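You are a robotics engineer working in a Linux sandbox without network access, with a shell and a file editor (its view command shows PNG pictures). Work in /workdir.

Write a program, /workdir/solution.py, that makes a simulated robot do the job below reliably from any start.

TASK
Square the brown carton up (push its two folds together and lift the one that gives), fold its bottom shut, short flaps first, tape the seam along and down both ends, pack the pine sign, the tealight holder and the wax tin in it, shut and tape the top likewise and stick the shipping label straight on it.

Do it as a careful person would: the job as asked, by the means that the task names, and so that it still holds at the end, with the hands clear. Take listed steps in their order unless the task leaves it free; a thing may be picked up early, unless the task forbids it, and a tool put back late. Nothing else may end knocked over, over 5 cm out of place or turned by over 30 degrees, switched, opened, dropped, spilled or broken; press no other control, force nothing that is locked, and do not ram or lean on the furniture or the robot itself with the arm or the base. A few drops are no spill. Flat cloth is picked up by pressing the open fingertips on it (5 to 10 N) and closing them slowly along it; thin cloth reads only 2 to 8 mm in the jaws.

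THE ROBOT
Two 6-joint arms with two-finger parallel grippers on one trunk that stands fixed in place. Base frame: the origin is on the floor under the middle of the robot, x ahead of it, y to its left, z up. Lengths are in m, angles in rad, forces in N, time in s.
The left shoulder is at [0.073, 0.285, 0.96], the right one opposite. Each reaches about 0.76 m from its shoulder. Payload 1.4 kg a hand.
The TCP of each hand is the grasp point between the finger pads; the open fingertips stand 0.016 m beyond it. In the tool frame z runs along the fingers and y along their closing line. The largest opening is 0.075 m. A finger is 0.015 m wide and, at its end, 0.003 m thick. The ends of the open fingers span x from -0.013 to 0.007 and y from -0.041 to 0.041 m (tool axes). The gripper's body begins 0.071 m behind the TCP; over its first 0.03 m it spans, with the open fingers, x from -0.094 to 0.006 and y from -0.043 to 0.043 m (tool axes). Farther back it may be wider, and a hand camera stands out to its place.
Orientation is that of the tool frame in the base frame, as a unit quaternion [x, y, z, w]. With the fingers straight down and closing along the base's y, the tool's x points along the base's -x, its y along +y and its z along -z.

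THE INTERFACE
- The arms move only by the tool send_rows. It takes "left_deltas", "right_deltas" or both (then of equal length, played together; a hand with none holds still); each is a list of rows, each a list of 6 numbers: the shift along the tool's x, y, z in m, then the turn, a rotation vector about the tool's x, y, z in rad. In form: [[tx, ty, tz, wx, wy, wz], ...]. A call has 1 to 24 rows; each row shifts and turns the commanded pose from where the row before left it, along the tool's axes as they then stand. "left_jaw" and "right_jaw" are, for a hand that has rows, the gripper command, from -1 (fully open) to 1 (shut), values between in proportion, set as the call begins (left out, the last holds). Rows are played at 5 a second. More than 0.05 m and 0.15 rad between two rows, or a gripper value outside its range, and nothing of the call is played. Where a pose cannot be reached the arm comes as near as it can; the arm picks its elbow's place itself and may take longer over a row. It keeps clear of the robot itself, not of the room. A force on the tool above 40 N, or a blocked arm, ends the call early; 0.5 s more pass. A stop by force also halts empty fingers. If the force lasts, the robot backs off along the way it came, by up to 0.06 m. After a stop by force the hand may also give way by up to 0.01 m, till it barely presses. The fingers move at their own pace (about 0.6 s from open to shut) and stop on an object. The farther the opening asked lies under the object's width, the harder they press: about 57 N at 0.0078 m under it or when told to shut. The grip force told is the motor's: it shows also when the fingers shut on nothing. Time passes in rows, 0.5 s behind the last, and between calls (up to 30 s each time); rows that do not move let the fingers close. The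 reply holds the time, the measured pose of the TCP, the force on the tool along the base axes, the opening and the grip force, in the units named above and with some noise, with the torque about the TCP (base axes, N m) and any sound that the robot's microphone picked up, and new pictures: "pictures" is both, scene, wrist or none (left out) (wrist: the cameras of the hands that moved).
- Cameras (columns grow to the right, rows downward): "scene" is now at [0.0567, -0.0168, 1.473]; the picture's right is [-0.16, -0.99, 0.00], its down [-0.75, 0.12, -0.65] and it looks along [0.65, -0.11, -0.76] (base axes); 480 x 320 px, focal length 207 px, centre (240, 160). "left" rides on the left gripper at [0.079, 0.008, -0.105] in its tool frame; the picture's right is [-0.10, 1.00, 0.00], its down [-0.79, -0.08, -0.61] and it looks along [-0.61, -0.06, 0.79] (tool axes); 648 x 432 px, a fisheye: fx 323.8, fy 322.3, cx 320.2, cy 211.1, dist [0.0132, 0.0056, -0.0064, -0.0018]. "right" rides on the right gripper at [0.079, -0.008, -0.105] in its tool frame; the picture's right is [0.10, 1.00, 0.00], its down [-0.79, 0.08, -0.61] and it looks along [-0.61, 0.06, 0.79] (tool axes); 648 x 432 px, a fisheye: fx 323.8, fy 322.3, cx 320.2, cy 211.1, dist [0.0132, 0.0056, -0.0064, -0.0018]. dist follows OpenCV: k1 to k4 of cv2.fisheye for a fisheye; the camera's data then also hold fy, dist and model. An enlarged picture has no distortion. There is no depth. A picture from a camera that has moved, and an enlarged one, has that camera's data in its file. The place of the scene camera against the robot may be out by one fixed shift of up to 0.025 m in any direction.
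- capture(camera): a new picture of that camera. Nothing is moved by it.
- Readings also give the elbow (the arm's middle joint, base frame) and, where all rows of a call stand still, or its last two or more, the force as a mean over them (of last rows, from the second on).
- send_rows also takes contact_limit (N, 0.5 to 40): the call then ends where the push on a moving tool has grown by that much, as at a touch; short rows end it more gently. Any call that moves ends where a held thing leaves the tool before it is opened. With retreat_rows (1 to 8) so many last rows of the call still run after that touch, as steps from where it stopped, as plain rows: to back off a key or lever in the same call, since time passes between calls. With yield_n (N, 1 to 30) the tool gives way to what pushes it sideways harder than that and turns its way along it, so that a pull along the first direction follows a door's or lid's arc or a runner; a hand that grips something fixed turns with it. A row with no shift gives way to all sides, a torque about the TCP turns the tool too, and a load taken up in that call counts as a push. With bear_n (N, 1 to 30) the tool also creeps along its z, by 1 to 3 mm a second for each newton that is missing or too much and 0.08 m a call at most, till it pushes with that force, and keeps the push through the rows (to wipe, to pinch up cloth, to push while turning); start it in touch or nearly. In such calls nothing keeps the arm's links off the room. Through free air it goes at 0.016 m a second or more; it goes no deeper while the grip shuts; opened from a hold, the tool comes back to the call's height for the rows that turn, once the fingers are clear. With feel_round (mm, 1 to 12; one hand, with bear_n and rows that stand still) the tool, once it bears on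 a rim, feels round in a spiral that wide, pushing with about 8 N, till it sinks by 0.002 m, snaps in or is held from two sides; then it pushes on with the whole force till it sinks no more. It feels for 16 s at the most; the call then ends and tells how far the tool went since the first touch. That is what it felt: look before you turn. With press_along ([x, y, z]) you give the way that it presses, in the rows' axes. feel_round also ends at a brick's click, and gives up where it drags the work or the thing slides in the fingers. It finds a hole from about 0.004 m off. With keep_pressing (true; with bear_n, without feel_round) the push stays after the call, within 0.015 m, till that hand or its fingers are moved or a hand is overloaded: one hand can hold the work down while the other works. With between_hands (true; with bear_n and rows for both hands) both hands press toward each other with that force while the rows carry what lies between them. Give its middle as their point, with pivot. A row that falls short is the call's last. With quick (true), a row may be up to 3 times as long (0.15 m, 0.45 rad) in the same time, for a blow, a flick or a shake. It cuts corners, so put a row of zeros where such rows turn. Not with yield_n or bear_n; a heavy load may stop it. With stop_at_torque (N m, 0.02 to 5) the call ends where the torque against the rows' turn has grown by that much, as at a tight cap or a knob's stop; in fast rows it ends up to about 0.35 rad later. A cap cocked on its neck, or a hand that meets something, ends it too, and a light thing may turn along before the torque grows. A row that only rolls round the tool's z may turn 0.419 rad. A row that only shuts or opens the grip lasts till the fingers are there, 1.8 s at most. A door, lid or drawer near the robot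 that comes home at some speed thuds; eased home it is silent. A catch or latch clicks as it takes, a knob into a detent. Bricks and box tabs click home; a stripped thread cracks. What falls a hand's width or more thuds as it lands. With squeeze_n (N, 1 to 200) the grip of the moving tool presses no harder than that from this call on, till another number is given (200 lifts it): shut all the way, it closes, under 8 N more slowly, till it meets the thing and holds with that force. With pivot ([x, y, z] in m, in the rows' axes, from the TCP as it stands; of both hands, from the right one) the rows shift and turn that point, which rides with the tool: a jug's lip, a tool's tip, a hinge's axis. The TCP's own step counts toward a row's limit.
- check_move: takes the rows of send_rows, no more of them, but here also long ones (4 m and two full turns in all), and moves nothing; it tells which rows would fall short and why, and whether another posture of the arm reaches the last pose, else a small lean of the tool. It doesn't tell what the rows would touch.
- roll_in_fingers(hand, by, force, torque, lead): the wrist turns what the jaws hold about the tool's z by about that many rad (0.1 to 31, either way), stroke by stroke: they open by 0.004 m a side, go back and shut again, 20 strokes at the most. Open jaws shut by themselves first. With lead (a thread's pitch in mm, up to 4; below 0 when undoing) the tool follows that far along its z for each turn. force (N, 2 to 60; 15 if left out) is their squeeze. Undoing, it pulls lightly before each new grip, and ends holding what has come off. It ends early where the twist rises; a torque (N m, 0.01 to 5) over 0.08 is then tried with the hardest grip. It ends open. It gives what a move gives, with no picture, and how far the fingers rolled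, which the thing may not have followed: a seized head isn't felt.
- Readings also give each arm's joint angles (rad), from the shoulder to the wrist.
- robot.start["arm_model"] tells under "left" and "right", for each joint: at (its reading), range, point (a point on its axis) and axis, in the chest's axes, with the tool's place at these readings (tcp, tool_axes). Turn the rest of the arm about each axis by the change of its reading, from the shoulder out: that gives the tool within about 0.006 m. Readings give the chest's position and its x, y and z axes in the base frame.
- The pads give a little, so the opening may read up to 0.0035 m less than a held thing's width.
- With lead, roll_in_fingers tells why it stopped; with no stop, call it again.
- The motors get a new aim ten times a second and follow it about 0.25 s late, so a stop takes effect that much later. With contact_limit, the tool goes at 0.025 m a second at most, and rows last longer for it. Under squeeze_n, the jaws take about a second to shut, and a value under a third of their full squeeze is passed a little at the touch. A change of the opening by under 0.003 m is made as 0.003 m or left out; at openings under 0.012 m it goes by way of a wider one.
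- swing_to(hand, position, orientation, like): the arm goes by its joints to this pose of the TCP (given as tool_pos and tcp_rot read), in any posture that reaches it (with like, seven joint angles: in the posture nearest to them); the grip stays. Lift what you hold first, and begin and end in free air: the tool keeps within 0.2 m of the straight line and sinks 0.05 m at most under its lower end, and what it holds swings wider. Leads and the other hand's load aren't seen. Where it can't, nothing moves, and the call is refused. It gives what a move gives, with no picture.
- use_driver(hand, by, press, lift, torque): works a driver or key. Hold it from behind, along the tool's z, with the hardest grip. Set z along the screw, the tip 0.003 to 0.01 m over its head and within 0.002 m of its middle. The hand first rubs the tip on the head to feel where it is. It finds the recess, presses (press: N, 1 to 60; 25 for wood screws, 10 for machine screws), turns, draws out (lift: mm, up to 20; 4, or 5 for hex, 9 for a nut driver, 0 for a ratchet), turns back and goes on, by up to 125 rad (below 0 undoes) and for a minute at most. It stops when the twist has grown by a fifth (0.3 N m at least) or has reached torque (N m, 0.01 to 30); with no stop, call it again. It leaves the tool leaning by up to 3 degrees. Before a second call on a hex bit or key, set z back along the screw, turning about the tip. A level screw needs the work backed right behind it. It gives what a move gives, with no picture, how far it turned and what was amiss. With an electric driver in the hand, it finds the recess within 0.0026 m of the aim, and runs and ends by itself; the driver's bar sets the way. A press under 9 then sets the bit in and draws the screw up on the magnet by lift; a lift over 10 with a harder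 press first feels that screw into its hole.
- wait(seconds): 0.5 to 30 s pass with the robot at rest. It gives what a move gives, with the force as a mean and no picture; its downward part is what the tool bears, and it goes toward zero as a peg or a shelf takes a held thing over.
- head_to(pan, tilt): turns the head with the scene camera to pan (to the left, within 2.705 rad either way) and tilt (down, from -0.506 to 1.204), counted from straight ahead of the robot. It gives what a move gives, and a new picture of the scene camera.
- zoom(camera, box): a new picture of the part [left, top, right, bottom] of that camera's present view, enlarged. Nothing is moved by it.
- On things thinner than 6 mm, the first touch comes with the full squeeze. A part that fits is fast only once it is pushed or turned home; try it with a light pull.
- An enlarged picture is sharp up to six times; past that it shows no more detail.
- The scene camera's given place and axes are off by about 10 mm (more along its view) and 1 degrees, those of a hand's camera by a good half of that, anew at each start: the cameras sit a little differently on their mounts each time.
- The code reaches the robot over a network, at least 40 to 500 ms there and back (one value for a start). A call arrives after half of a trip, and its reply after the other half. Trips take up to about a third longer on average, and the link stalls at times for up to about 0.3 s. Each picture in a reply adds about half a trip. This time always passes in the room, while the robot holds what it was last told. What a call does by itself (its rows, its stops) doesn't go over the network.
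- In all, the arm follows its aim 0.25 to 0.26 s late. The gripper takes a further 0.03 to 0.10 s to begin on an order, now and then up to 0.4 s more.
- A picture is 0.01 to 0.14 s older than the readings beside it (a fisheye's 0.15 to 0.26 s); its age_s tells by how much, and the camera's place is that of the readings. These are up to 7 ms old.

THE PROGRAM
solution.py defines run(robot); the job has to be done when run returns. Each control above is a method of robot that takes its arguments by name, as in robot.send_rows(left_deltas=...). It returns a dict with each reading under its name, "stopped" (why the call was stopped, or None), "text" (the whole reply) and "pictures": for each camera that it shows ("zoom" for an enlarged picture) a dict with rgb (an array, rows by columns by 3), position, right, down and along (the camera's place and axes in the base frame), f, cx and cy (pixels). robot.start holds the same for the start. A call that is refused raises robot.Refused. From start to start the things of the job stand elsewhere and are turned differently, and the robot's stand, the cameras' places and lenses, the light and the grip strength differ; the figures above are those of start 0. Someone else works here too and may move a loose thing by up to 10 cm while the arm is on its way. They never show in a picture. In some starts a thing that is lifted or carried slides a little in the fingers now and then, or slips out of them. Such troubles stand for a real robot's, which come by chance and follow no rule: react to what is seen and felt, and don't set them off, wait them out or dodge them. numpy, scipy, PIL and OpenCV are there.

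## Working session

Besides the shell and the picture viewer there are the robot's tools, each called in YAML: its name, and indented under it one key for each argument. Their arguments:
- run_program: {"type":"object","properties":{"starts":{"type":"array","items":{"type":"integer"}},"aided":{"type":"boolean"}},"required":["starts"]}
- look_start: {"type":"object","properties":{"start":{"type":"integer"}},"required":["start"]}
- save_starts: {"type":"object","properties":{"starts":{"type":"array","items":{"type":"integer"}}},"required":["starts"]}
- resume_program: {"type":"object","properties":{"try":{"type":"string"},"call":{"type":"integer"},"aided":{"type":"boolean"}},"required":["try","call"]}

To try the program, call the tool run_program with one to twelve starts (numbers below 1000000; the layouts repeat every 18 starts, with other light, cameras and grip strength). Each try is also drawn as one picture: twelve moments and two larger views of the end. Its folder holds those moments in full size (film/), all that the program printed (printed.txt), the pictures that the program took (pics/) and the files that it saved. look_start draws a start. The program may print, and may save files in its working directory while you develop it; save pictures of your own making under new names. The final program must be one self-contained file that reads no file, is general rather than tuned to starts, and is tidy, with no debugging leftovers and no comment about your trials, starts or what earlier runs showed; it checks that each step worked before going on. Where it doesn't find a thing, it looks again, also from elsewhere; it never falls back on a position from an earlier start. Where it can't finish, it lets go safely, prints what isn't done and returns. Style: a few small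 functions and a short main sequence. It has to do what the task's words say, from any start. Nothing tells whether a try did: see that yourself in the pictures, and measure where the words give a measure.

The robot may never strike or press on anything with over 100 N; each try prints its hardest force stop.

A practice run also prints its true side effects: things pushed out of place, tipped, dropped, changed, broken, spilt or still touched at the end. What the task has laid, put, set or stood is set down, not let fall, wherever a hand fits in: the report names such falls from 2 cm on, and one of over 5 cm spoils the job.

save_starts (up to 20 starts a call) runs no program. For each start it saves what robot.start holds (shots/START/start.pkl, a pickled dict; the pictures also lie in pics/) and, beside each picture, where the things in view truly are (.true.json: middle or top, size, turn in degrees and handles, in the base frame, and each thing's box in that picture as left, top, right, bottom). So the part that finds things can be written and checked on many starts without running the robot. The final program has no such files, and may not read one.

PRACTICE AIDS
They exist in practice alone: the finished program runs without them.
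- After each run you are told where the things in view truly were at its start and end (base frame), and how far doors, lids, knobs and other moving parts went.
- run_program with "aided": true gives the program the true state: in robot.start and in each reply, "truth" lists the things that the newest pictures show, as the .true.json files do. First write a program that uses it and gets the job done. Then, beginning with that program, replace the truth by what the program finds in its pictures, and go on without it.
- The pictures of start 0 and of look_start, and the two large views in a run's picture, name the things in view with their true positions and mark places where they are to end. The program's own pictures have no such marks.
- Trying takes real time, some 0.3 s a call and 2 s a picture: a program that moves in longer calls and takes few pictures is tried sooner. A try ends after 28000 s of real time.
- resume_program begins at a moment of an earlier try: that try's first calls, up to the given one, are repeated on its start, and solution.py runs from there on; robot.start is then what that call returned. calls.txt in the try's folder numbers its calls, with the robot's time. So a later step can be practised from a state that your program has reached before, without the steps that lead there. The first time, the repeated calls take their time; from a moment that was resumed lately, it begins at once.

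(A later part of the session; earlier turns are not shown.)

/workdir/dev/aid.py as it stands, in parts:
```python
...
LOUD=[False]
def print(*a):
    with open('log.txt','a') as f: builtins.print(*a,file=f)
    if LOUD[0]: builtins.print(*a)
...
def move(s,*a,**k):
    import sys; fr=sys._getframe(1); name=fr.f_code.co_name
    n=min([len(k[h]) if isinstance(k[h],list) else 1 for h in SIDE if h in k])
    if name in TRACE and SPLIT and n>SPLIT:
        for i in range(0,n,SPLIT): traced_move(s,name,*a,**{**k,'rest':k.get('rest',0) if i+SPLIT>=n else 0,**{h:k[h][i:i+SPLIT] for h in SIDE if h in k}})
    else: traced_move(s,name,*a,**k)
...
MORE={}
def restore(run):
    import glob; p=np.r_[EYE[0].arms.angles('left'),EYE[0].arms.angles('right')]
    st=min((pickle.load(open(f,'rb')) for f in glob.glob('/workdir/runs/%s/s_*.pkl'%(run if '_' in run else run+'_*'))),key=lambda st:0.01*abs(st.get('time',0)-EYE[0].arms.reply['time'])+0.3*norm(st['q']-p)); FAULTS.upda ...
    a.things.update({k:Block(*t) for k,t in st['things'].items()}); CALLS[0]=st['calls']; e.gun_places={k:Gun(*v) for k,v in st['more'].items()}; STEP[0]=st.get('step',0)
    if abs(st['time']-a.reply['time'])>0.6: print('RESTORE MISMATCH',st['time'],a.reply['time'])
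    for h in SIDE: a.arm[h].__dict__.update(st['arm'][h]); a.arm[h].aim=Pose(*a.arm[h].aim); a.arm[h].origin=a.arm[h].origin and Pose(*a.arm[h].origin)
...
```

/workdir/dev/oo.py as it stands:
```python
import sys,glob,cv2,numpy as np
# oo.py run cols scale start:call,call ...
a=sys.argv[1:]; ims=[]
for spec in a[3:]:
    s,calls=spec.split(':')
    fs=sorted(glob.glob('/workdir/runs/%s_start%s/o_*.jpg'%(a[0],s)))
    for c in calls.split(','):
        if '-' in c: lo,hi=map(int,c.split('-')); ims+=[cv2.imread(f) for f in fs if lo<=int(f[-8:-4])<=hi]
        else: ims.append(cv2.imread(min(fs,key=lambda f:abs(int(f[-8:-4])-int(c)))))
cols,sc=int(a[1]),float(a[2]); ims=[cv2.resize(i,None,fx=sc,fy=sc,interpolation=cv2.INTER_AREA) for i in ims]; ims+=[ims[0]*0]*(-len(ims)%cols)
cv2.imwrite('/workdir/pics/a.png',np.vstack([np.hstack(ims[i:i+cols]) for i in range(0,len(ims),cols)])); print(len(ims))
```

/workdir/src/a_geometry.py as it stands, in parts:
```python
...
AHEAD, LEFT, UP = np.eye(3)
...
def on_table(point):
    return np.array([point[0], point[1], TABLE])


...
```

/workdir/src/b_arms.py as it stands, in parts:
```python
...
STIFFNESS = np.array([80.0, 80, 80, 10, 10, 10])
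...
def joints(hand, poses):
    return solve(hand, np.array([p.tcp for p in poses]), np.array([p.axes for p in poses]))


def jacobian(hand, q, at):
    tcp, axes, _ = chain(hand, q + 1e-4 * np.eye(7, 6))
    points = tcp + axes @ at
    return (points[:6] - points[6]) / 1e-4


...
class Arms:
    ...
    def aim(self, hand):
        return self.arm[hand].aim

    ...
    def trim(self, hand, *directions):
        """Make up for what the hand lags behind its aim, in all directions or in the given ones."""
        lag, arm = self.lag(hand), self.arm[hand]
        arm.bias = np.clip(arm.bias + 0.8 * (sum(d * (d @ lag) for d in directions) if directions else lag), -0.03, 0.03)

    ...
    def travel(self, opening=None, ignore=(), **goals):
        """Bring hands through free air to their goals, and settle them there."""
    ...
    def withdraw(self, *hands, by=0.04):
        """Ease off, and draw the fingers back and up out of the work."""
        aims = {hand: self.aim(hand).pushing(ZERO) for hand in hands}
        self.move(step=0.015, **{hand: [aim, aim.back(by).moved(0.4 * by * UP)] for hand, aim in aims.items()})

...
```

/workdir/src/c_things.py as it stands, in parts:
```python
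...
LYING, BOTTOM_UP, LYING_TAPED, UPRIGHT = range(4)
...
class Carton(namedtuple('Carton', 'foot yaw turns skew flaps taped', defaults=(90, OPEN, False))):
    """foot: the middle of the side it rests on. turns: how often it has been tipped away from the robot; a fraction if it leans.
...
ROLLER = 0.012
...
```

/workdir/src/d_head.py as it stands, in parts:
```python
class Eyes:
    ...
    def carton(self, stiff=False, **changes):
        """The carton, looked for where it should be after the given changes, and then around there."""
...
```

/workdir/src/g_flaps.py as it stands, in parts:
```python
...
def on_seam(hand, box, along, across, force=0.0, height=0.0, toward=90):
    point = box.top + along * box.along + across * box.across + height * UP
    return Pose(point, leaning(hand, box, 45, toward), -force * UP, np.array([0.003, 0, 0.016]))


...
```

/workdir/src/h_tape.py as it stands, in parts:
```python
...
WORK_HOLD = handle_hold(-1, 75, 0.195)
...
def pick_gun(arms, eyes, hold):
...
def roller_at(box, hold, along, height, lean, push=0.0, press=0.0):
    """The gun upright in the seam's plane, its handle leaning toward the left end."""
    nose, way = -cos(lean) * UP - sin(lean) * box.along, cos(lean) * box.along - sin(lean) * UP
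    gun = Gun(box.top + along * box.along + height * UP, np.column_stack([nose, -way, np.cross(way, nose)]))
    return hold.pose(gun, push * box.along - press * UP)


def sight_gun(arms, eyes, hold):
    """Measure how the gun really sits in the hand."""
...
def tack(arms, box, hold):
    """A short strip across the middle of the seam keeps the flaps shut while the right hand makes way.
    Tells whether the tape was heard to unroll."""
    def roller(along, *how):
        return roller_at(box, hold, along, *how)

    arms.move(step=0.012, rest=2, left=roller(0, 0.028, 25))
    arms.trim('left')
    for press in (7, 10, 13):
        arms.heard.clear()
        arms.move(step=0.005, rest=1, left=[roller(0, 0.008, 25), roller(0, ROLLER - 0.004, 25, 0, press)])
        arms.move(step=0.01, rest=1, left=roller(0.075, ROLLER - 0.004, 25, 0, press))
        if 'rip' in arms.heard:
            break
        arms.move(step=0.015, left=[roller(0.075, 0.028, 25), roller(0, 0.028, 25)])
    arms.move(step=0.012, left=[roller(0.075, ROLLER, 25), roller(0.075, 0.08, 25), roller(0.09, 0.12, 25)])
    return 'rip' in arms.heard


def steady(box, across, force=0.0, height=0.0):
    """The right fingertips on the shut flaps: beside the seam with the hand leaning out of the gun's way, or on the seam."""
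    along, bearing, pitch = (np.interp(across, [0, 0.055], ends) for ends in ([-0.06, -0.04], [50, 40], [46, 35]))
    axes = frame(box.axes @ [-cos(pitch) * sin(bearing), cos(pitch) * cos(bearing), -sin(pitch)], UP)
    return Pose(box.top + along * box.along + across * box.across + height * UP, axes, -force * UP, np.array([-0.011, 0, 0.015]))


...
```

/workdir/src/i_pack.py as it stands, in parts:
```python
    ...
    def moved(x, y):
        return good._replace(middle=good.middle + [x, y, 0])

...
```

```bash
cd /workdir; cat dev/off.py dev/st.py dev/l.sh dev/b.sh dev/m1.py; cat src/e_square.py | head -60
```

```text
# offline helpers: exec(open('dev/off.py').read())
import glob,pickle,sys
exec(''.join(open(f).read() for f in sorted(glob.glob('/workdir/src/[a-y]*.py'))+['/workdir/dev/aid.py']).replace('  # DEV ','; '))
def records(run):
    f=open(min(glob.glob('/workdir/runs/%s*/data.pkl'%run),key=len),'rb'); whole=None
    while True:
        try: d=pickle.load(f)
        except EOFError: return
        if d['whole'] is not None: whole=View(d['whole'],d['mount'])
        whole.remount(d['mount']); d['pic']['rgb']=cv2.imdecode(d['pic']['rgb'],1); d['w']=whole
        d['view']=lambda d=d:View(d['pic'],d['mount'],d['w'],d['hidden']); d['th']={t['name']:t for t in d['truth'] or []}
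        yield d
def drawn(v,text,*shapes):
    im=(v.picture['rgb']*(0.65+0.35*v.open)[...,None]).astype(np.uint8)
    for s in shapes:
        for u in v.project(Sketch(s,v.eye,0.005).points): cv2.circle(im,tuple(int(k) for k in np.round(u)),0,(0,255,255),-1)
    cv2.putText(im,text,(4,14),0,0.5,(255,255,0),1); return im[...,::-1]
def sheet(ims,cols=3,sc=1.0):
    ims=[cv2.resize(i,None,fx=sc,fy=sc,interpolation=cv2.INTER_AREA) for i in ims]; ims+=[ims[0]*0]*(-len(ims)%cols)
    cv2.imwrite('/workdir/pics/a.png',np.vstack([np.hstack(ims[i:i+cols]) for i in range(0,len(ims),cols)]))
LOUD[0]=True; print=builtins.print
exec(open('/workdir/dev/off.py').read())
import types
def state(run,call):
    st=pickle.load(open(f'/workdir/runs/{run}/s_{call}.pkl','rb')); s0=pickle.load(open('/workdir/shots/0/start.pkl','rb'))
    arms=Arms(types.SimpleNamespace(start=dict(s0))); e=Eyes(None,arms); FAULTS.update(st['faults']); e.__dict__.update(st['e']); e.box=Carton(*e.box); e.lying_gun=Gun(*e.lying_gun)
    arms.things.update({k:Block(*t) for k,t in st['things'].items()}); e.gun_places={k:Gun(*v) for k,v in st['more'].items()}
    for i,h in enumerate(SIDE):
        a=arms.arm[h]; a.__dict__.update(st['arm'][h]); a.aim=Pose(*a.aim); tcp,R,_=chain(h,st['q'][6*i:6*i+6],AS_TOLD); arms.reply[h+'_tool_pos']=tcp; arms.reply[h+'_tcp_rot']=Rot.from_matrix(R).as_quat()
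    return arms,e
def why(arms,hand,poses,ignore=('carton',),opening=0):
    q,m=joints(hand,poses); b=balls(hand,q,opening,arms.arm[hand].held); lim=np.minimum(q-LOW,HIGH-q).min(0); n=balls(hand,q,opening,fault=AS_TOLD)
    out={'J%d'%(lim.argmin()+1):lim.min()/6,'reach':m.min()/6+1e-6,'table':(b[...,2]-TABLE-b[...,3]).min(),'plate':(PLATE.gap(b[...,:3])-b[...,3]).min(),'nplate':(PLATE.gap(n[...,:3])-n[...,3]).min(),'self':apart(b[...,:2,:],b[...,11:,:]).min()}
    out.update({n:(t.gap(b[...,:3])-b[...,3]).min() for n,t in arms.things.items() if n not in ignore}); k=min(out,key=out.get); return '%s %.0f'%(k[:6],1000*out[k])
def to_faces(box,b):
    F=box.faces(); d=b[...,None,:3]-F[:,0]; u=np.clip((d*F[:,1]).sum(-1)/(F[:,1]**2).sum(-1),0,1); v=np.clip((d*F[:,2]).sum(-1)/(F[:,2]**2).sum(-1),0,1)
    return norm(d-u[...,None]*F[:,1]-v[...,None]*F[:,2])-b[...,None,3]
# l.sh run start from-pattern [n]
f=/workdir/runs/$1_start$2/log.txt; echo "== $2"; sed -n "/$3/,\$p" $f | grep -v "^level\|gun err\|tips\| span \|^Trouble" | sed 's/np.float64//g; s/the commanded pose.*//' | cut -c1-170 | awk '{k=$0; sub(/^ *[0-9]+ #[0-9]+ /,"",k); if(k!=p) print; p=k}' | head -${4:-40}
cd /workdir; cat src/[a-c]*.py $(ls src/d_*.py 2>/dev/null) src/[e-y]*.py dev/aid.py dev/$1.py | sed 's/  # DEV /; /' > solution.py; python3 -m py_compile solution.py
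TRACE=set(); SHOW='zoom'; TRIES=2
def main(arms,eyes):
    steps(arms,eyes)
# ---------------------------------------------------------------- squaring up

# The pushes that open the flat carton: skew, force, and the least and the most that the hands may close in by.
FIRST_PUSHES = ((FLAT, 9, -1, 0.012), (9, 12, -1, 0.012), (11, 17, -1, 0.012), (13, 20, -1, 0.012), (28, 19, 0.004, 0.03), (45, 13, 0.006, 1))


def aimed(box, ahead=0, aside=0, spin=0):
    """Fingers down, then pointed ahead and to the left by so many degrees."""
    return box.axes @ turn(AHEAD, aside) @ turn(LEFT, -ahead) @ down(spin)


def approach(arms, look, poses, **how):
    """Bring hands to their poses before a thing, and follow it if it has been moved meanwhile."""
    thing = look()
    for limit in (0.015, 0.02, 0.025, 0.025):
        arms.travel(**poses(thing), **how)
        thing = look()
        if all(norm(pose.point - arms.aim(hand).point) < limit for hand, pose in poses(thing).items()):
            return thing
    raise Trouble('it does not stay in its place')


def board_gaps(arms, box):
    corners = box.corners() * [1, 1, 0] + (TABLE + 0.007) * UP
    return [arms.things[name].gap(corners).min() for name in ('black board', 'red board', 'leaflet')]


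def fold_room(arms, box):
    """How much room the flat carton has, and the hands on the table beside its folds."""
    folds = box.foot + np.outer([HALF_LENGTH, -0.255], box.along) + 0.007 * UP
    gaps = [2 * (arms.things[name].gap(folds).min() - need) for name, need in (('black board', 0.03), ('red board', 0.052))]
    hands = {hand: [Pose(fold + out * box.along - 0.012 * box.across, aimed(box, 0, lean))]
             for hand, fold, out, lean in zip(SIDE, folds, (0.013, -0.023), (-22, 43))}
    return min(0.015, *gaps, *board_gaps(arms, box), arms.room(['carton'], **hands) + 0.01)


def lay_out(arms, eyes):
    """Drag the flat carton to the nearest place where both folds are free and in easy reach."""
    def hands(box, height=0.0, force=0.0):
        axes = {hand: aimed(box, np.interp(box.foot[0], [0.33, 0.45], [3, 18]), -15 * SIDE[hand]) for hand in SIDE}
        return {hand: Pose(box.foot + ahead * box.across + s * box.along + (0.008 + height) * UP, axes[hand], -force * UP)
                for hand, s in (('left', 0.05), ('right', -0.2))}

    def at(x, y):
        return box._replace(foot=on_table([x, y]), yaw=0)

    box = eyes.box
    goal = at(*best(lambda *place: fold_room(arms, at(*place)) - 0.02 * norm(at(*place).foot - eyes.site),
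                    eyes.site[0] + np.arange(-0.01, 0.05, 0.01), np.arange(-0.1, 0.2, 0.004)))
    ahead = max(0, 0.335 - min(box.foot[0], goal.foot[0]))
    for _ in range(4):
        if abs(box.foot[0] - goal.foot[0]) < 0.03 and abs(box.yaw) < 9 and fold_room(arms, box) > fold_room(arms, goal) - 0.008:
            return
        box = approach(arms, eyes.carton_place, lambda box: hands(box, 0.035), opening=0)
        arms.move(step=0.012, rest=1, **in_step(hands(box), hands(box, 0, 8), hands(goal, 0, 8)))
        for _ in range(2):
            for hand in SIDE:
                arms.trim(hand, AHEAD, LEFT)
            arms.move(rest=1, **hands(goal, 0, 8))
        arms.move(step=0.015, **in_step(hands(goal, 0, 2), hands(goal, 0.05)))
```

```bash
cd /workdir; cat > /tmp/t1.py <<'E'
exec(open('/workdir/dev/st.py').read())
for x,y,yaw in ((0.34,0.0,-27),(0.44,0.0,-27),(0.4,0.05,-36),(0.4,-0.03,-20)):
    box=Carton(on_table([x,y]),yaw,UPRIGHT)
    for name,p in (('fing13',on_seam('right',box,-0.072,0,13)),('fing14',on_seam('right',box,-0.072,0,14)),('fing16',on_seam('right',box,-0.072,0,16)),('st55',steady(box,0.055,14)),('st0',steady(box,0,14))):
        q=joints('right',[p])[0][0]
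        print(x,y,yaw,name,(jacobian('right',q,p.at)@p.force/STIFFNESS).round(3))
E
python3 /tmp/t1.py; cat runs/188_start1*/defl.txt | awk '{k=$2" "$3; if($4>m[k]){m[k]=$4; l[k]=$0}} END{for(k in l) print l[k]}' | sort -k4 -n -r | head -20
```

```text
0.34 0.0 -27 fing13 [ 0.     0.052  0.054  0.175 -0.041 -0.   ]
0.34 0.0 -27 fing14 [ 0.     0.056  0.058  0.189 -0.045 -0.   ]
0.34 0.0 -27 fing16 [ 0.     0.064  0.066  0.216 -0.051 -0.   ]
0.34 0.0 -27 st55 [ 0.     0.059  0.031 -0.004 -0.234  0.   ]
0.34 0.0 -27 st0 [ 0.     0.052  0.031 -0.02  -0.209  0.   ]
0.44 0.0 -27 fing13 [ 0.     0.064  0.053  0.16  -0.058 -0.   ]
0.44 0.0 -27 fing14 [ 0.     0.069  0.057  0.172 -0.062 -0.   ]
0.44 0.0 -27 fing16 [ 0.     0.079  0.065  0.197 -0.071 -0.   ]
0.44 0.0 -27 st55 [ 0.     0.074  0.037 -0.022 -0.233  0.   ]
0.44 0.0 -27 st0 [ 0.     0.067  0.034 -0.044 -0.205  0.   ]
0.4 0.05 -36 fing13 [ 0.     0.064  0.056  0.189 -0.019 -0.   ]
0.4 0.05 -36 fing14 [ 0.     0.069  0.06   0.203 -0.021 -0.   ]
0.4 0.05 -36 fing16 [ 0.     0.079  0.069  0.232 -0.024 -0.   ]
0.4 0.05 -36 st55 [ 0.     0.072  0.043  0.088 -0.216  0.   ]
0.4 0.05 -36 st0 [ 0.     0.067  0.042  0.057 -0.203  0.   ]
0.4 -0.03 -20 fing13 [ 0.     0.057  0.05   0.136 -0.077 -0.   ]
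0.4 -0.03 -20 fing14 [ 0.     0.061  0.054  0.146 -0.083 -0.   ]
0.4 -0.03 -20 fing16 [ 0.     0.07   0.061  0.167 -0.095 -0.   ]
0.4 -0.03 -20 st55 [ 0.     0.067  0.029 -0.082 -0.218  0.   ]
0.4 -0.03 -20 st0 [ 0.     0.059  0.027 -0.094 -0.191  0.   ]
306 shut_long_flaps right 120 0.41 17.0 20.0
328 seal right 93 0.27 14.0 18.2
140 push left 93 0.34 18.6 18.5
284 crease_long_flap right 91 0.28 7.0 12.5
345 run_strip right 82 0.24 14.0 17.6
638 rub_label right 78 0.23 7.0 11.3
128 lay_out left 77 0.24 8.0 10.8
144 push right 75 0.26 20.0 17.5
124 lay_out right 73 0.24 8.0 10.0
629 rub_label left 72 0.19 13.0 17.0
646 release_label right 71 0.22 8.0 10.7
278 roll left 69 0.19 1.0 8.4
259 travel left 59 0.19 0.0 7.9
540 seal left 58 0.19 0.0 11.2
228 crease_long_flap left 58 0.22 7.0 8.9
341 lay_down left 56 0.24 11.0 7.0
110 pick_gun left 52 0.13 0.0 9.6
342 lay_down right 50 0.23 11.0 7.0
267 tack left 47 0.16 0.0 7.9
569 withdraw left 44 0.11 0.0 10.6
```

```bash
cd /workdir; sh dev/l.sh 188 110 "STEP 6" 50; ls runs/188_start110/s_2*.pkl
```

```text
== 110
 389 #210 STEP 6 shutting and taping the bottom
 389 #211 > shut_long_flaps
 389 #212 > tow
 415 #225 BOX 1 (0.369 -0.020) y-24 a90[-1 -3 91 95] TRUE 1 (0.367 -0.027) y-24 a89[-1 -5 93 95]
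 417 #227 BOX 1 (0.386 -0.024) y-26 a90[-1 -3 91 95] TRUE 1 (0.384 -0.030) y-27 a89[-1 -5 93 95] Q 0.98 0.16 0.47
 417 #228 BOX 1 (0.386 -0.024) y-26 a90[-1 -3 91 95] TRUE 1 (0.384 -0.030) y-27 a89[-1 -5 93 95] Q 0.98 0.16 0.48
#228 T seal>shut_long_flaps>tow>carton>find_carton: the carton is not found
 417 #229 > let_go
     #230 REACH left [0.22  0.501 1.032] [ 0.9  0.1  1.4  1.6 -0.   0.1] [-0.05]
 431 #239 BOX 1 (0.385 -0.027) y-27 a89[-3 -1 95 91] ?
 431 #241 > shut_long_flaps
 431 #242 > crease_long_flap
 445 #246 BOX 1 (0.384 -0.027) y-27 a89[-2 -2 94 89] TRUE 1 (0.383 -0.033) y-27 a89[-1 -5 93 95]
 454 #252 BOX 1 (0.385 -0.030) y-33 a92[48 10 93 84] TRUE 1 (0.384 -0.035) y-33 a92[47  7 92 95]
 454 #252 > crease_long_flap
 454 #253 BOX 1 (0.385 -0.030) y-33 a92[48 10 93 84] TRUE 1 (0.384 -0.035) y-33 a92[47  7 92 95]
 467 #260 BOX 1 (0.383 -0.030) y-34 a92[51 47 96 85] TRUE 1 (0.382 -0.035) y-34 a92[47 47 93 95]
 475 #263 BOX 1 (0.383 -0.030) y-34 a92[51 47 96 85] TRUE 1 (0.383 -0.035) y-34 a92[47 47 93 95]
 478 #265 BOX 1 (0.383 -0.030) y-35 a92[51 47 96 85] TRUE 1 (0.383 -0.035) y-34 a92[47 47 93 95]
 484 #270 BOX 1 (0.385 -0.032) y-35 a92[88 92 90 90]
 484 #270 > pick_gun
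 502 #281 held gun off [-2.  6. -4.] [ 1. -1. -1.] true [-3. -2.  1.]
 502 #281 > tack
     #283 heard: rip
     #285 heard: snap
     #286 heard: rip
 514 #287 BOX 1 (0.390 -0.032) y-35 a90[56 55 94 87] TRUE 1 (0.389 -0.037) y-35 a90[53 55 93 95]
#287 T seal: the tack does not hold
FAILED step 6 #288
runs/188_start110/s_210.pkl
runs/188_start110/s_211.pkl
runs/188_start110/s_212.pkl
runs/188_start110/s_228.pkl
runs/188_start110/s_229.pkl
runs/188_start110/s_241.pkl
runs/188_start110/s_242.pkl
runs/188_start110/s_252.pkl
runs/188_start110/s_270.pkl
runs/188_start110/s_281.pkl
runs/188_start110/s_287.pkl
```

```bash
cd /workdir; cat > dev/m3.py <<'E'
TRACE={'tack'}; SHOW='zoom'; SPLIT=1; FORCES=True; LOUD=[1]
def tack(arms, box, hold):
    def roller(along, *how):
        return roller_at(box, hold, along, *how)
    MORE['hold']=hold
    arms.move(step=0.012, rest=2, left=roller(0, 0.028, 25))
    arms.trim('left')
    press=7
    arms.move(step=0.005, rest=1, left=[roller(0, 0.008, 25), roller(0, ROLLER - 0.004, 25, 0, press)])
    arms.move(step=0.01, rest=1, left=[roller(k, ROLLER - 0.004, 25, 0, press) for k in (0.025,0.05,0.075)])
    arms.move(step=0.012, left=[roller(0.075, ROLLER, 25), roller(0.075, 0.08, 25), roller(0.09, 0.12, 25)])
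def main(arms,eyes):
    restore('188_start110')
    pick_gun(arms, eyes, WORK_HOLD)
    arms.move(left=arms.aim('left').moved(0.08 * UP))
    box = eyes.carton()
    arms.travel(left=roller_at(box, WORK_HOLD, 0.03, 0.05, 25))
    hold = sight_gun(arms, eyes, WORK_HOLD)
    tack(arms,box,hold)
    arms.withdraw('right'); eyes.carton()
E
sh dev/b.sh m3
```

```text
(no output)
```

resume_program:
  try: "188_start110"
  call: 270
  aided: true

```text
start 110: the program ran to its end; ended at 521 s after 32 calls; force stops 0; side effects: tape gun is still touched; picture: runs/191_start110/film.png
truly, at the start (base frame, m): pine sign middle [0.388, -0.499, 0.764], turned 94.0 degrees; brown carton inside top [0.382, -0.127, 0.818], turned -82.0 degrees; tealight holder middle [0.507, -0.446, 0.775], turned 88.0 degrees; wax tin middle [0.51, -0.544, 0.769], turned 92.0 degrees; shipping label middle [0.559, 0.344, 0.83], turned -91.0 degrees; brown carton left bottom flap middle [0.338, -0.103, 0.748], turned to 0.0 degrees (shut 90.0, open 0.0); brown carton front bottom flap middle [0.338, -0.133, 0.742], turned to 0.0 degrees (shut 90.0, open 0.0); brown carton left wall middle [0.422, -0.091, 0.748], turned to 2.0 degrees (shut 90.0, open 0.0); brown carton left top flap middle [0.506, -0.079, 0.748], turned to 0.0 degrees (shut 90.0, open 0.0); red work board middle [0.458, -0.497, 0.747], turned 92.0 degrees; brown carton right bottom flap middle [0.367, -0.311, 0.744], turned to -0.0 degrees (shut 90.0, open 0.0); brown carton back bottom flap middle [0.359, -0.282, 0.751], turned to 0.0 degrees (shut 90.0, open 0.0); red tape gun middle [0.485, 0.205, 0.784], turned -1.0 degrees; brown carton back wall middle [0.447, -0.269, 0.751], turned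 to 178.0 degrees (shut 90.0, open 0.0); brown carton back top flap middle [0.535, -0.257, 0.751], turned to 0.0 degrees (shut 90.0, open 0.0); black work board middle [0.493, 0.273, 0.747], turned -91.0 degrees
truly, at the end (base frame, m): brown carton middle [0.325, 0.007, 0.866], turned -124.0 degrees; pine sign middle [0.388, -0.499, 0.764], turned 94.0 degrees; brown carton inside top [0.389, -0.036, 0.911], turned -124.0 degrees; tealight holder middle [0.507, -0.446, 0.775], turned 88.0 degrees; wax tin middle [0.51, -0.544, 0.769], turned 92.0 degrees; shipping label middle [0.559, 0.344, 0.83], turned -91.0 degrees; brown carton right bottom flap middle [0.35, -0.09, 0.91], turned to 94.6 degrees (shut 90.0, open 0.0); red tape gun middle [0.438, 0.048, 1.197], turned -123.0 degrees; brown carton right wall middle [0.33, -0.122, 0.866], turned to 92.2 degrees (shut 90.0, open 0.0); brown carton front bottom flap middle [0.357, -0.015, 0.917], turned to 90.4 degrees (shut 90.0, open 0.0); brown carton back bottom flap middle [0.424, -0.053, 0.917], turned to 90.4 degrees (shut 90.0, open 0.0); brown carton back wall middle [0.456, -0.075, 0.866], turned to 87.8 degrees (shut 90.0, open 0.0); brown carton left bottom flap middle [0.431, 0.022, 0.911], turned to 92.8 degrees (shut 90.0, open 0.0); brown carton right top flap middle [0.33, -0.122, 0.782], turned to 0.0 degrees (shut 90.0, open 0.0); brown carton front top flap middle [0.325, 0.007, 0.778], turned to -0.6 degrees (shut 90.0, open 0.0); brown carton left wall middle [0.451, 0.054, 0.866], turned to 92.2 degrees (shut 90.0, open 0.0)
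truly, parts that move: brown carton left bottom flap turns from 90 (shut) to 0 (open) degrees: 0 at the start, -44.2 to 172 on the way, 92.8 at the end; brown carton front bottom flap turns from 90 (shut) to 0 (open) degrees: 0 at the start, -1.5 to 90.5 on the way, 90.4 at the end; brown carton left wall turns from 90 (shut) to 0 (open) degrees: 2 at the start, 2 to 135 on the way, 92.2 at the end; brown carton left top flap turns from 90 (shut) to 0 (open) degrees: 0 at the start, -0.2 to 0 on the way, -0.2 at the end; brown carton right bottom flap turns from 90 (shut) to 0 (open) degrees: -0 at the start, -42.9 to 172 on the way, 94.6 at the end; brown carton back bottom flap turns from 90 (shut) to 0 (open) degrees: 0 at the start, -9.9 to 90.4 on the way, 90.4 at the end; brown carton back wall turns from 90 (shut) to 0 (open) degrees: 178 at the start, 45 to 178 on the way, 87.8 at the end; brown carton back top flap turns from 90 (shut) to 0 (open) degrees: 0 at the start, 0 to 3.1 on the way, 1.8 at the end
 484 #270 > pick_gun
 494 #278 BOX 1 (0.385 -0.032) y-35 a92[88 92 90 90]
 501 #281 held gun off [-2.  7. -5.] [ 1. -1. -1.] true [-2. -0.  0.]
 503 #283  .tack L(-2 1 -4)F(2 0 0) T 1 (0.385 -0.037) y-34 a92[90 90 93 95] G(5 -4 36) rot(-1 -1 1) apart 10
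 505 #285  .tack L(-13 4 -10)F(4 0 2) T 1 (0.385 -0.037) y-34 a92[90 90 93 95] G(14 1 24) rot(-1 0 1) apart 8
     #286 heard: rip
 506 #287  .tack L(-10 -5 4)F(0 1 4) T 1 (0.385 -0.037) y-34 a92[90 90 93 95] G(10 5 12) rot(-1 -1 0) apart 9
     #288 heard: rip
 508 #289  .tack L(3 4 4)F(-5 2 -3) T 1 (0.385 -0.037) y-34 a92[90 90 93 95] G(2 12 11) rot(-1 0 1) apart 20
     #290 heard: rip
 509 #291  .tack L(10 3 4)F(-6 1 -2) T 1 (0.385 -0.037) y-34 a92[90 90 93 95] G(-5 35 11) rot(-1 0 1) apart 44
     #292 heard: rip
 510 #293  .tack L(10 3 4)F(-7 1 -3) T 1 (0.385 -0.037) y-34 a92[90 90 93 95] G(-5 59 11) rot(-1 0 0) apart 68
 512 #295  .tack L(5 1 1)F(-7 1 -9) T 1 (0.386 -0.037) y-34 a92[90 90 93 95] G(-2 63 17) rot(-1 0 0) apart 72
 514 #297  .tack L(-2 4 -7)F(-7 2 -10) T 1 (0.386 -0.037) y-34 a92[90 90 93 95] G(3 65 92) rot(-1 0 0) apart 99
     #298 heard: snap
 515 #299  .tack L(-2 4 -7)F(-7 0 -13) T 1 (0.386 -0.037) y-34 a92[90 90 93 95] G(1 78 131) rot(-1 1 1) apart 125
 518 #301 BOX 1 (0.391 -0.029) y-35 a92[88 92 90 90]
```

```bash
cd /workdir; python3 - <<'E'
s=open('dev/m3.py').read()
s=s.replace("SPLIT=1","SPLIT=0").replace("left=[roller(k, ROLLER - 0.004, 25, 0, press) for k in (0.025,0.05,0.075)]","left=roller(0.075, ROLLER - 0.004, 25, 0, press)")
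s=s.replace("""    pick_gun(arms, eyes, WORK_HOLD)
    arms.move(left=arms.aim('left').moved(0.08 * UP))
    box = eyes.carton()
    arms.travel(left=roller_at(box, WORK_HOLD, 0.03, 0.05, 25))
""","    box=eyes.box\n")
open('dev/m3.py','w').write(s)
E
sh dev/b.sh m3; grep -n "" runs/188_start110/calls.txt | sed -n 279,290p | cut -c1-200
```

```text
279:279 500.5 s send_rows
280:280 501.7 s send_rows
281:281 501.8 s zoom
282:282 503.6 s send_rows
283:283 505.8 s send_rows
284:284 508.2 s send_rows
285:285 511.4 s send_rows
286:286 514.2 s send_rows
287:287 514.2 s zoom
288:288 514.8 s zoom
289:289 517.7 s head_to
```

resume_program:
  try: "188_start110"
  call: 281
  aided: true

```text
start 110: the program ran to its end; ended at 506 s after 2 calls; force stops 0; side effects: order carton back bottom is still touched; order carton front bottom is still touched; picture: runs/192_start110/film.png
truly, at the start (base frame, m): pine sign middle [0.388, -0.499, 0.764], turned 94.0 degrees; brown carton inside top [0.382, -0.127, 0.818], turned -82.0 degrees; tealight holder middle [0.507, -0.446, 0.775], turned 88.0 degrees; wax tin middle [0.51, -0.544, 0.769], turned 92.0 degrees; shipping label middle [0.559, 0.344, 0.83], turned -91.0 degrees; brown carton left bottom flap middle [0.338, -0.103, 0.748], turned to 0.0 degrees (shut 90.0, open 0.0); brown carton front bottom flap middle [0.338, -0.133, 0.742], turned to 0.0 degrees (shut 90.0, open 0.0); brown carton left wall middle [0.422, -0.091, 0.748], turned to 2.0 degrees (shut 90.0, open 0.0); brown carton left top flap middle [0.506, -0.079, 0.748], turned to 0.0 degrees (shut 90.0, open 0.0); red work board middle [0.458, -0.497, 0.747], turned 92.0 degrees; brown carton right bottom flap middle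 [0.367, -0.311, 0.744], turned to -0.0 degrees (shut 90.0, open 0.0); brown carton back bottom flap middle [0.359, -0.282, 0.751], turned to 0.0 degrees (shut 90.0, open 0.0); red tape gun middle [0.485, 0.205, 0.784], turned -1.0 degrees; brown carton back wall middle [0.447, -0.269, 0.751], turned to 178.0 degrees (shut 90.0, open 0.0); brown carton back top flap middle [0.535, -0.257, 0.751], turned to 0.0 degrees (shut 90.0, open 0.0); black work board middle [0.493, 0.273, 0.747], turned -91.0 degrees
truly, at the end (base frame, m): brown carton middle [0.32, 0.005, 0.866], turned -124.0 degrees; brown carton inside top [0.383, -0.039, 0.911], turned -124.0 degrees; shipping label middle [0.559, 0.344, 0.83], turned -91.0 degrees; brown carton right bottom flap middle [0.345, -0.092, 0.91], turned to 94.6 degrees (shut 90.0, open 0.0); brown carton right wall middle [0.325, -0.124, 0.866], turned to 92.3 degrees (shut 90.0, open 0.0); brown carton front bottom flap middle [0.352, -0.017, 0.918], turned to 88.9 degrees (shut 90.0, open 0.0); brown carton back bottom flap middle [0.419, -0.055, 0.918], turned to 89.1 degrees (shut 90.0, open 0.0); brown carton back wall middle [0.45, -0.077, 0.866], turned to 87.7 degrees (shut 90.0, open 0.0); brown carton left bottom flap middle [0.425, 0.02, 0.911], turned to 92.6 degrees (shut 90.0, open 0.0); brown carton right top flap middle [0.325, -0.124, 0.782], turned to 0.0 degrees (shut 90.0, open 0.0); brown carton front top flap middle [0.32, 0.005, 0.778], turned to 0.2 degrees (shut 90.0, open 0.0); brown carton back top flap middle [0.449, -0.076, 0.778], turned to 2.2 degrees (shut 90.0, open 0.0); brown carton left wall middle [0.446, 0.052, 0.866], turned to 92.3 degrees (shut 90.0, open 0.0); brown carton left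 top flap middle [0.446, 0.052, 0.782], turned to -0.2 degrees (shut 90.0, open 0.0); carton leaflet middle [0.746, -0.146, 0.873], turned -89.0 degrees; black work board middle [0.493, 0.273, 0.747], turned -91.0 degrees
truly, parts that move: brown carton left bottom flap turns from 90 (shut) to 0 (open) degrees: 0 at the start, 0 to 92.6 on the way, 92.6 at the end; brown carton front bottom flap turns from 90 (shut) to 0 (open) degrees: 0 at the start, 0 to 90.4 on the way, 88.9 at the end; brown carton left wall turns from 90 (shut) to 0 (open) degrees: 2 at the start, 2 to 92.3 on the way, 92.3 at the end; brown carton left top flap turns from 90 (shut) to 0 (open) degrees: 0 at the start, -0.2 to 0 on the way, -0.2 at the end; brown carton right bottom flap turns from 90 (shut) to 0 (open) degrees: -0 at the start, -0 to 94.6 on the way, 94.6 at the end; brown carton back bottom flap turns from 90 (shut) to 0 (open) degrees: 0 at the start, 0 to 90.4 on the way, 89.1 at the end; brown carton back wall turns from 90 (shut) to 0 (open) degrees: 178 at the start, 87.6 to 178 on the way, 87.7 at the end; brown carton back top flap turns from 90 (shut) to 0 (open) degrees: 0 at the start, 0 to 2.2 on the way, 2.2 at the end
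RESTORE MISMATCH 501.7 502.6
#282 TROUBLE the tape gun is not seen in the hand
```

```bash
cd /workdir; python3 - <<'E'
s=open('dev/m3.py').read()
s=s.replace("    box=eyes.box\n","""    pick_gun(arms, eyes, WORK_HOLD)
    arms.move(left=arms.aim('left').moved(0.08 * UP))
    box = eyes.carton()
    arms.travel(left=roller_at(box, WORK_HOLD, 0.03, 0.05, 25))
""")
open('dev/m3.py','w').write(s)
E
sh dev/b.sh m3; python3 dev/oo.py 188 3 1 110:278,281,287
```

```text
3
```

resume_program:
  try: "188_start110"
  call: 270
  aided: true

```text
start 110: the program ran to its end; ended at 518 s after 22 calls; force stops 0; side effects: tape gun is still touched; picture: runs/193_start110/film.png
truly, at the start (base frame, m): pine sign middle [0.388, -0.499, 0.764], turned 94.0 degrees; brown carton inside top [0.382, -0.127, 0.818], turned -82.0 degrees; tealight holder middle [0.507, -0.446, 0.775], turned 88.0 degrees; wax tin middle [0.51, -0.544, 0.769], turned 92.0 degrees; shipping label middle [0.559, 0.344, 0.83], turned -91.0 degrees; brown carton left bottom flap middle [0.338, -0.103, 0.748], turned to 0.0 degrees (shut 90.0, open 0.0); brown carton front bottom flap middle [0.338, -0.133, 0.742], turned to 0.0 degrees (shut 90.0, open 0.0); brown carton left wall middle [0.422, -0.091, 0.748], turned to 2.0 degrees (shut 90.0, open 0.0); brown carton left top flap middle [0.506, -0.079, 0.748], turned to 0.0 degrees (shut 90.0, open 0.0); red work board middle [0.458, -0.497, 0.747], turned 92.0 degrees; brown carton right bottom flap middle [0.367, -0.311, 0.744], turned to -0.0 degrees (shut 90.0, open 0.0); brown carton back bottom flap middle [0.359, -0.282, 0.751], turned to 0.0 degrees (shut 90.0, open 0.0); red tape gun middle [0.485, 0.205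, 0.784], turned -1.0 degrees; brown carton back wall middle [0.447, -0.269, 0.751], turned to 178.0 degrees (shut 90.0, open 0.0); brown carton back top flap middle [0.535, -0.257, 0.751], turned to 0.0 degrees (shut 90.0, open 0.0); black work board middle [0.493, 0.273, 0.747], turned -91.0 degrees
truly, at the end (base frame, m): brown carton middle [0.326, 0.008, 0.866], turned -124.0 degrees; brown carton inside top [0.389, -0.036, 0.911], turned -124.0 degrees; shipping label middle [0.559, 0.344, 0.83], turned -91.0 degrees; brown carton right bottom flap middle [0.351, -0.089, 0.91], turned to 94.6 degrees (shut 90.0, open 0.0); red tape gun middle [0.439, 0.047, 1.194], turned -122.0 degrees; brown carton right wall middle [0.331, -0.121, 0.866], turned to 92.2 degrees (shut 90.0, open 0.0); brown carton front bottom flap middle [0.357, -0.014, 0.917], turned to 90.4 degrees (shut 90.0, open 0.0); brown carton back bottom flap middle [0.424, -0.052, 0.917], turned to 90.4 degrees (shut 90.0, open 0.0); brown carton back wall middle [0.456, -0.074, 0.866], turned to 87.8 degrees (shut 90.0, open 0.0); brown carton left bottom flap middle [0.431, 0.023, 0.911], turned to 92.7 degrees (shut 90.0, open 0.0); brown carton right top flap middle [0.331, -0.121, 0.782], turned to 0.0 degrees (shut 90.0, open 0.0); brown carton front top flap middle [0.326, 0.008, 0.778], turned to -0.3 degrees (shut 90.0, open 0.0); brown carton left wall middle [0.451, 0.055, 0.866], turned to 92.2 degrees (shut 90.0, open 0.0); brown carton back top flap middle [0.455, -0.073, 0.778], turned to 1.9 degrees (shut 90.0, open 0.0); brown carton left top flap middle [0.451, 0.055, 0.782], turned to -0.2 degrees (shut 90.0, open 0.0); carton leaflet middle [0.746, -0.146, 0.873], turned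 -89.0 degrees
truly, parts that move: brown carton left bottom flap turns from 90 (shut) to 0 (open) degrees: 0 at the start, 0 to 92.7 on the way, 92.7 at the end; brown carton front bottom flap turns from 90 (shut) to 0 (open) degrees: 0 at the start, 0 to 90.5 on the way, 90.4 at the end; brown carton left wall turns from 90 (shut) to 0 (open) degrees: 2 at the start, 2 to 92.4 on the way, 92.2 at the end; brown carton left top flap turns from 90 (shut) to 0 (open) degrees: 0 at the start, -0.2 to 0 on the way, -0.2 at the end; brown carton right bottom flap turns from 90 (shut) to 0 (open) degrees: -0 at the start, -0 to 94.6 on the way, 94.6 at the end; brown carton back bottom flap turns from 90 (shut) to 0 (open) degrees: 0 at the start, 0 to 90.4 on the way, 90.4 at the end; brown carton back wall turns from 90 (shut) to 0 (open) degrees: 178 at the start, 87.6 to 178 on the way, 87.8 at the end; brown carton back top flap turns from 90 (shut) to 0 (open) degrees: 0 at the start, 0 to 3.2 on the way, 1.9 at the end
 484 #270 > pick_gun
 495 #278 BOX 1 (0.385 -0.032) y-35 a92[88 92 90 90]
 502 #281 held gun off [ 4.  1. -5.] [-0. -3.  0.] true [ 5. -6. -2.]
 504 #283  .tack L(-2 0 -6)F(0 2 -2) T 1 (0.385 -0.037) y-34 a92[90 90 93 95] G(6 -3 38) rot(-1 -1 1) apart 11
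 506 #285  .tack L(-11 -5 2)F(2 0 4) T 1 (0.386 -0.037) y-34 a92[90 90 93 95] G(10 6 12) rot(-1 -1 1) apart 9
     #286 heard: rip, rip
 508 #287  .tack L(10 6 2)F(-7 -1 -2) T 1 (0.386 -0.037) y-34 a92[90 90 93 95] G(-1 58 11) rot(-1 -1 0) apart 66
     #288 heard: snap
 512 #289  .tack L(-3 5 -5)F(-8 2 -12) T 1 (0.386 -0.037) y-34 a92[90 90 93 95] G(5 79 128) rot(-1 0 -1) apart 125
 515 #291 BOX 1 (0.398 -0.019) y-35 a100[89 90 92 84] TRUE 1 (0.391 -0.033) y-34 a92[90 90 93 95]
```

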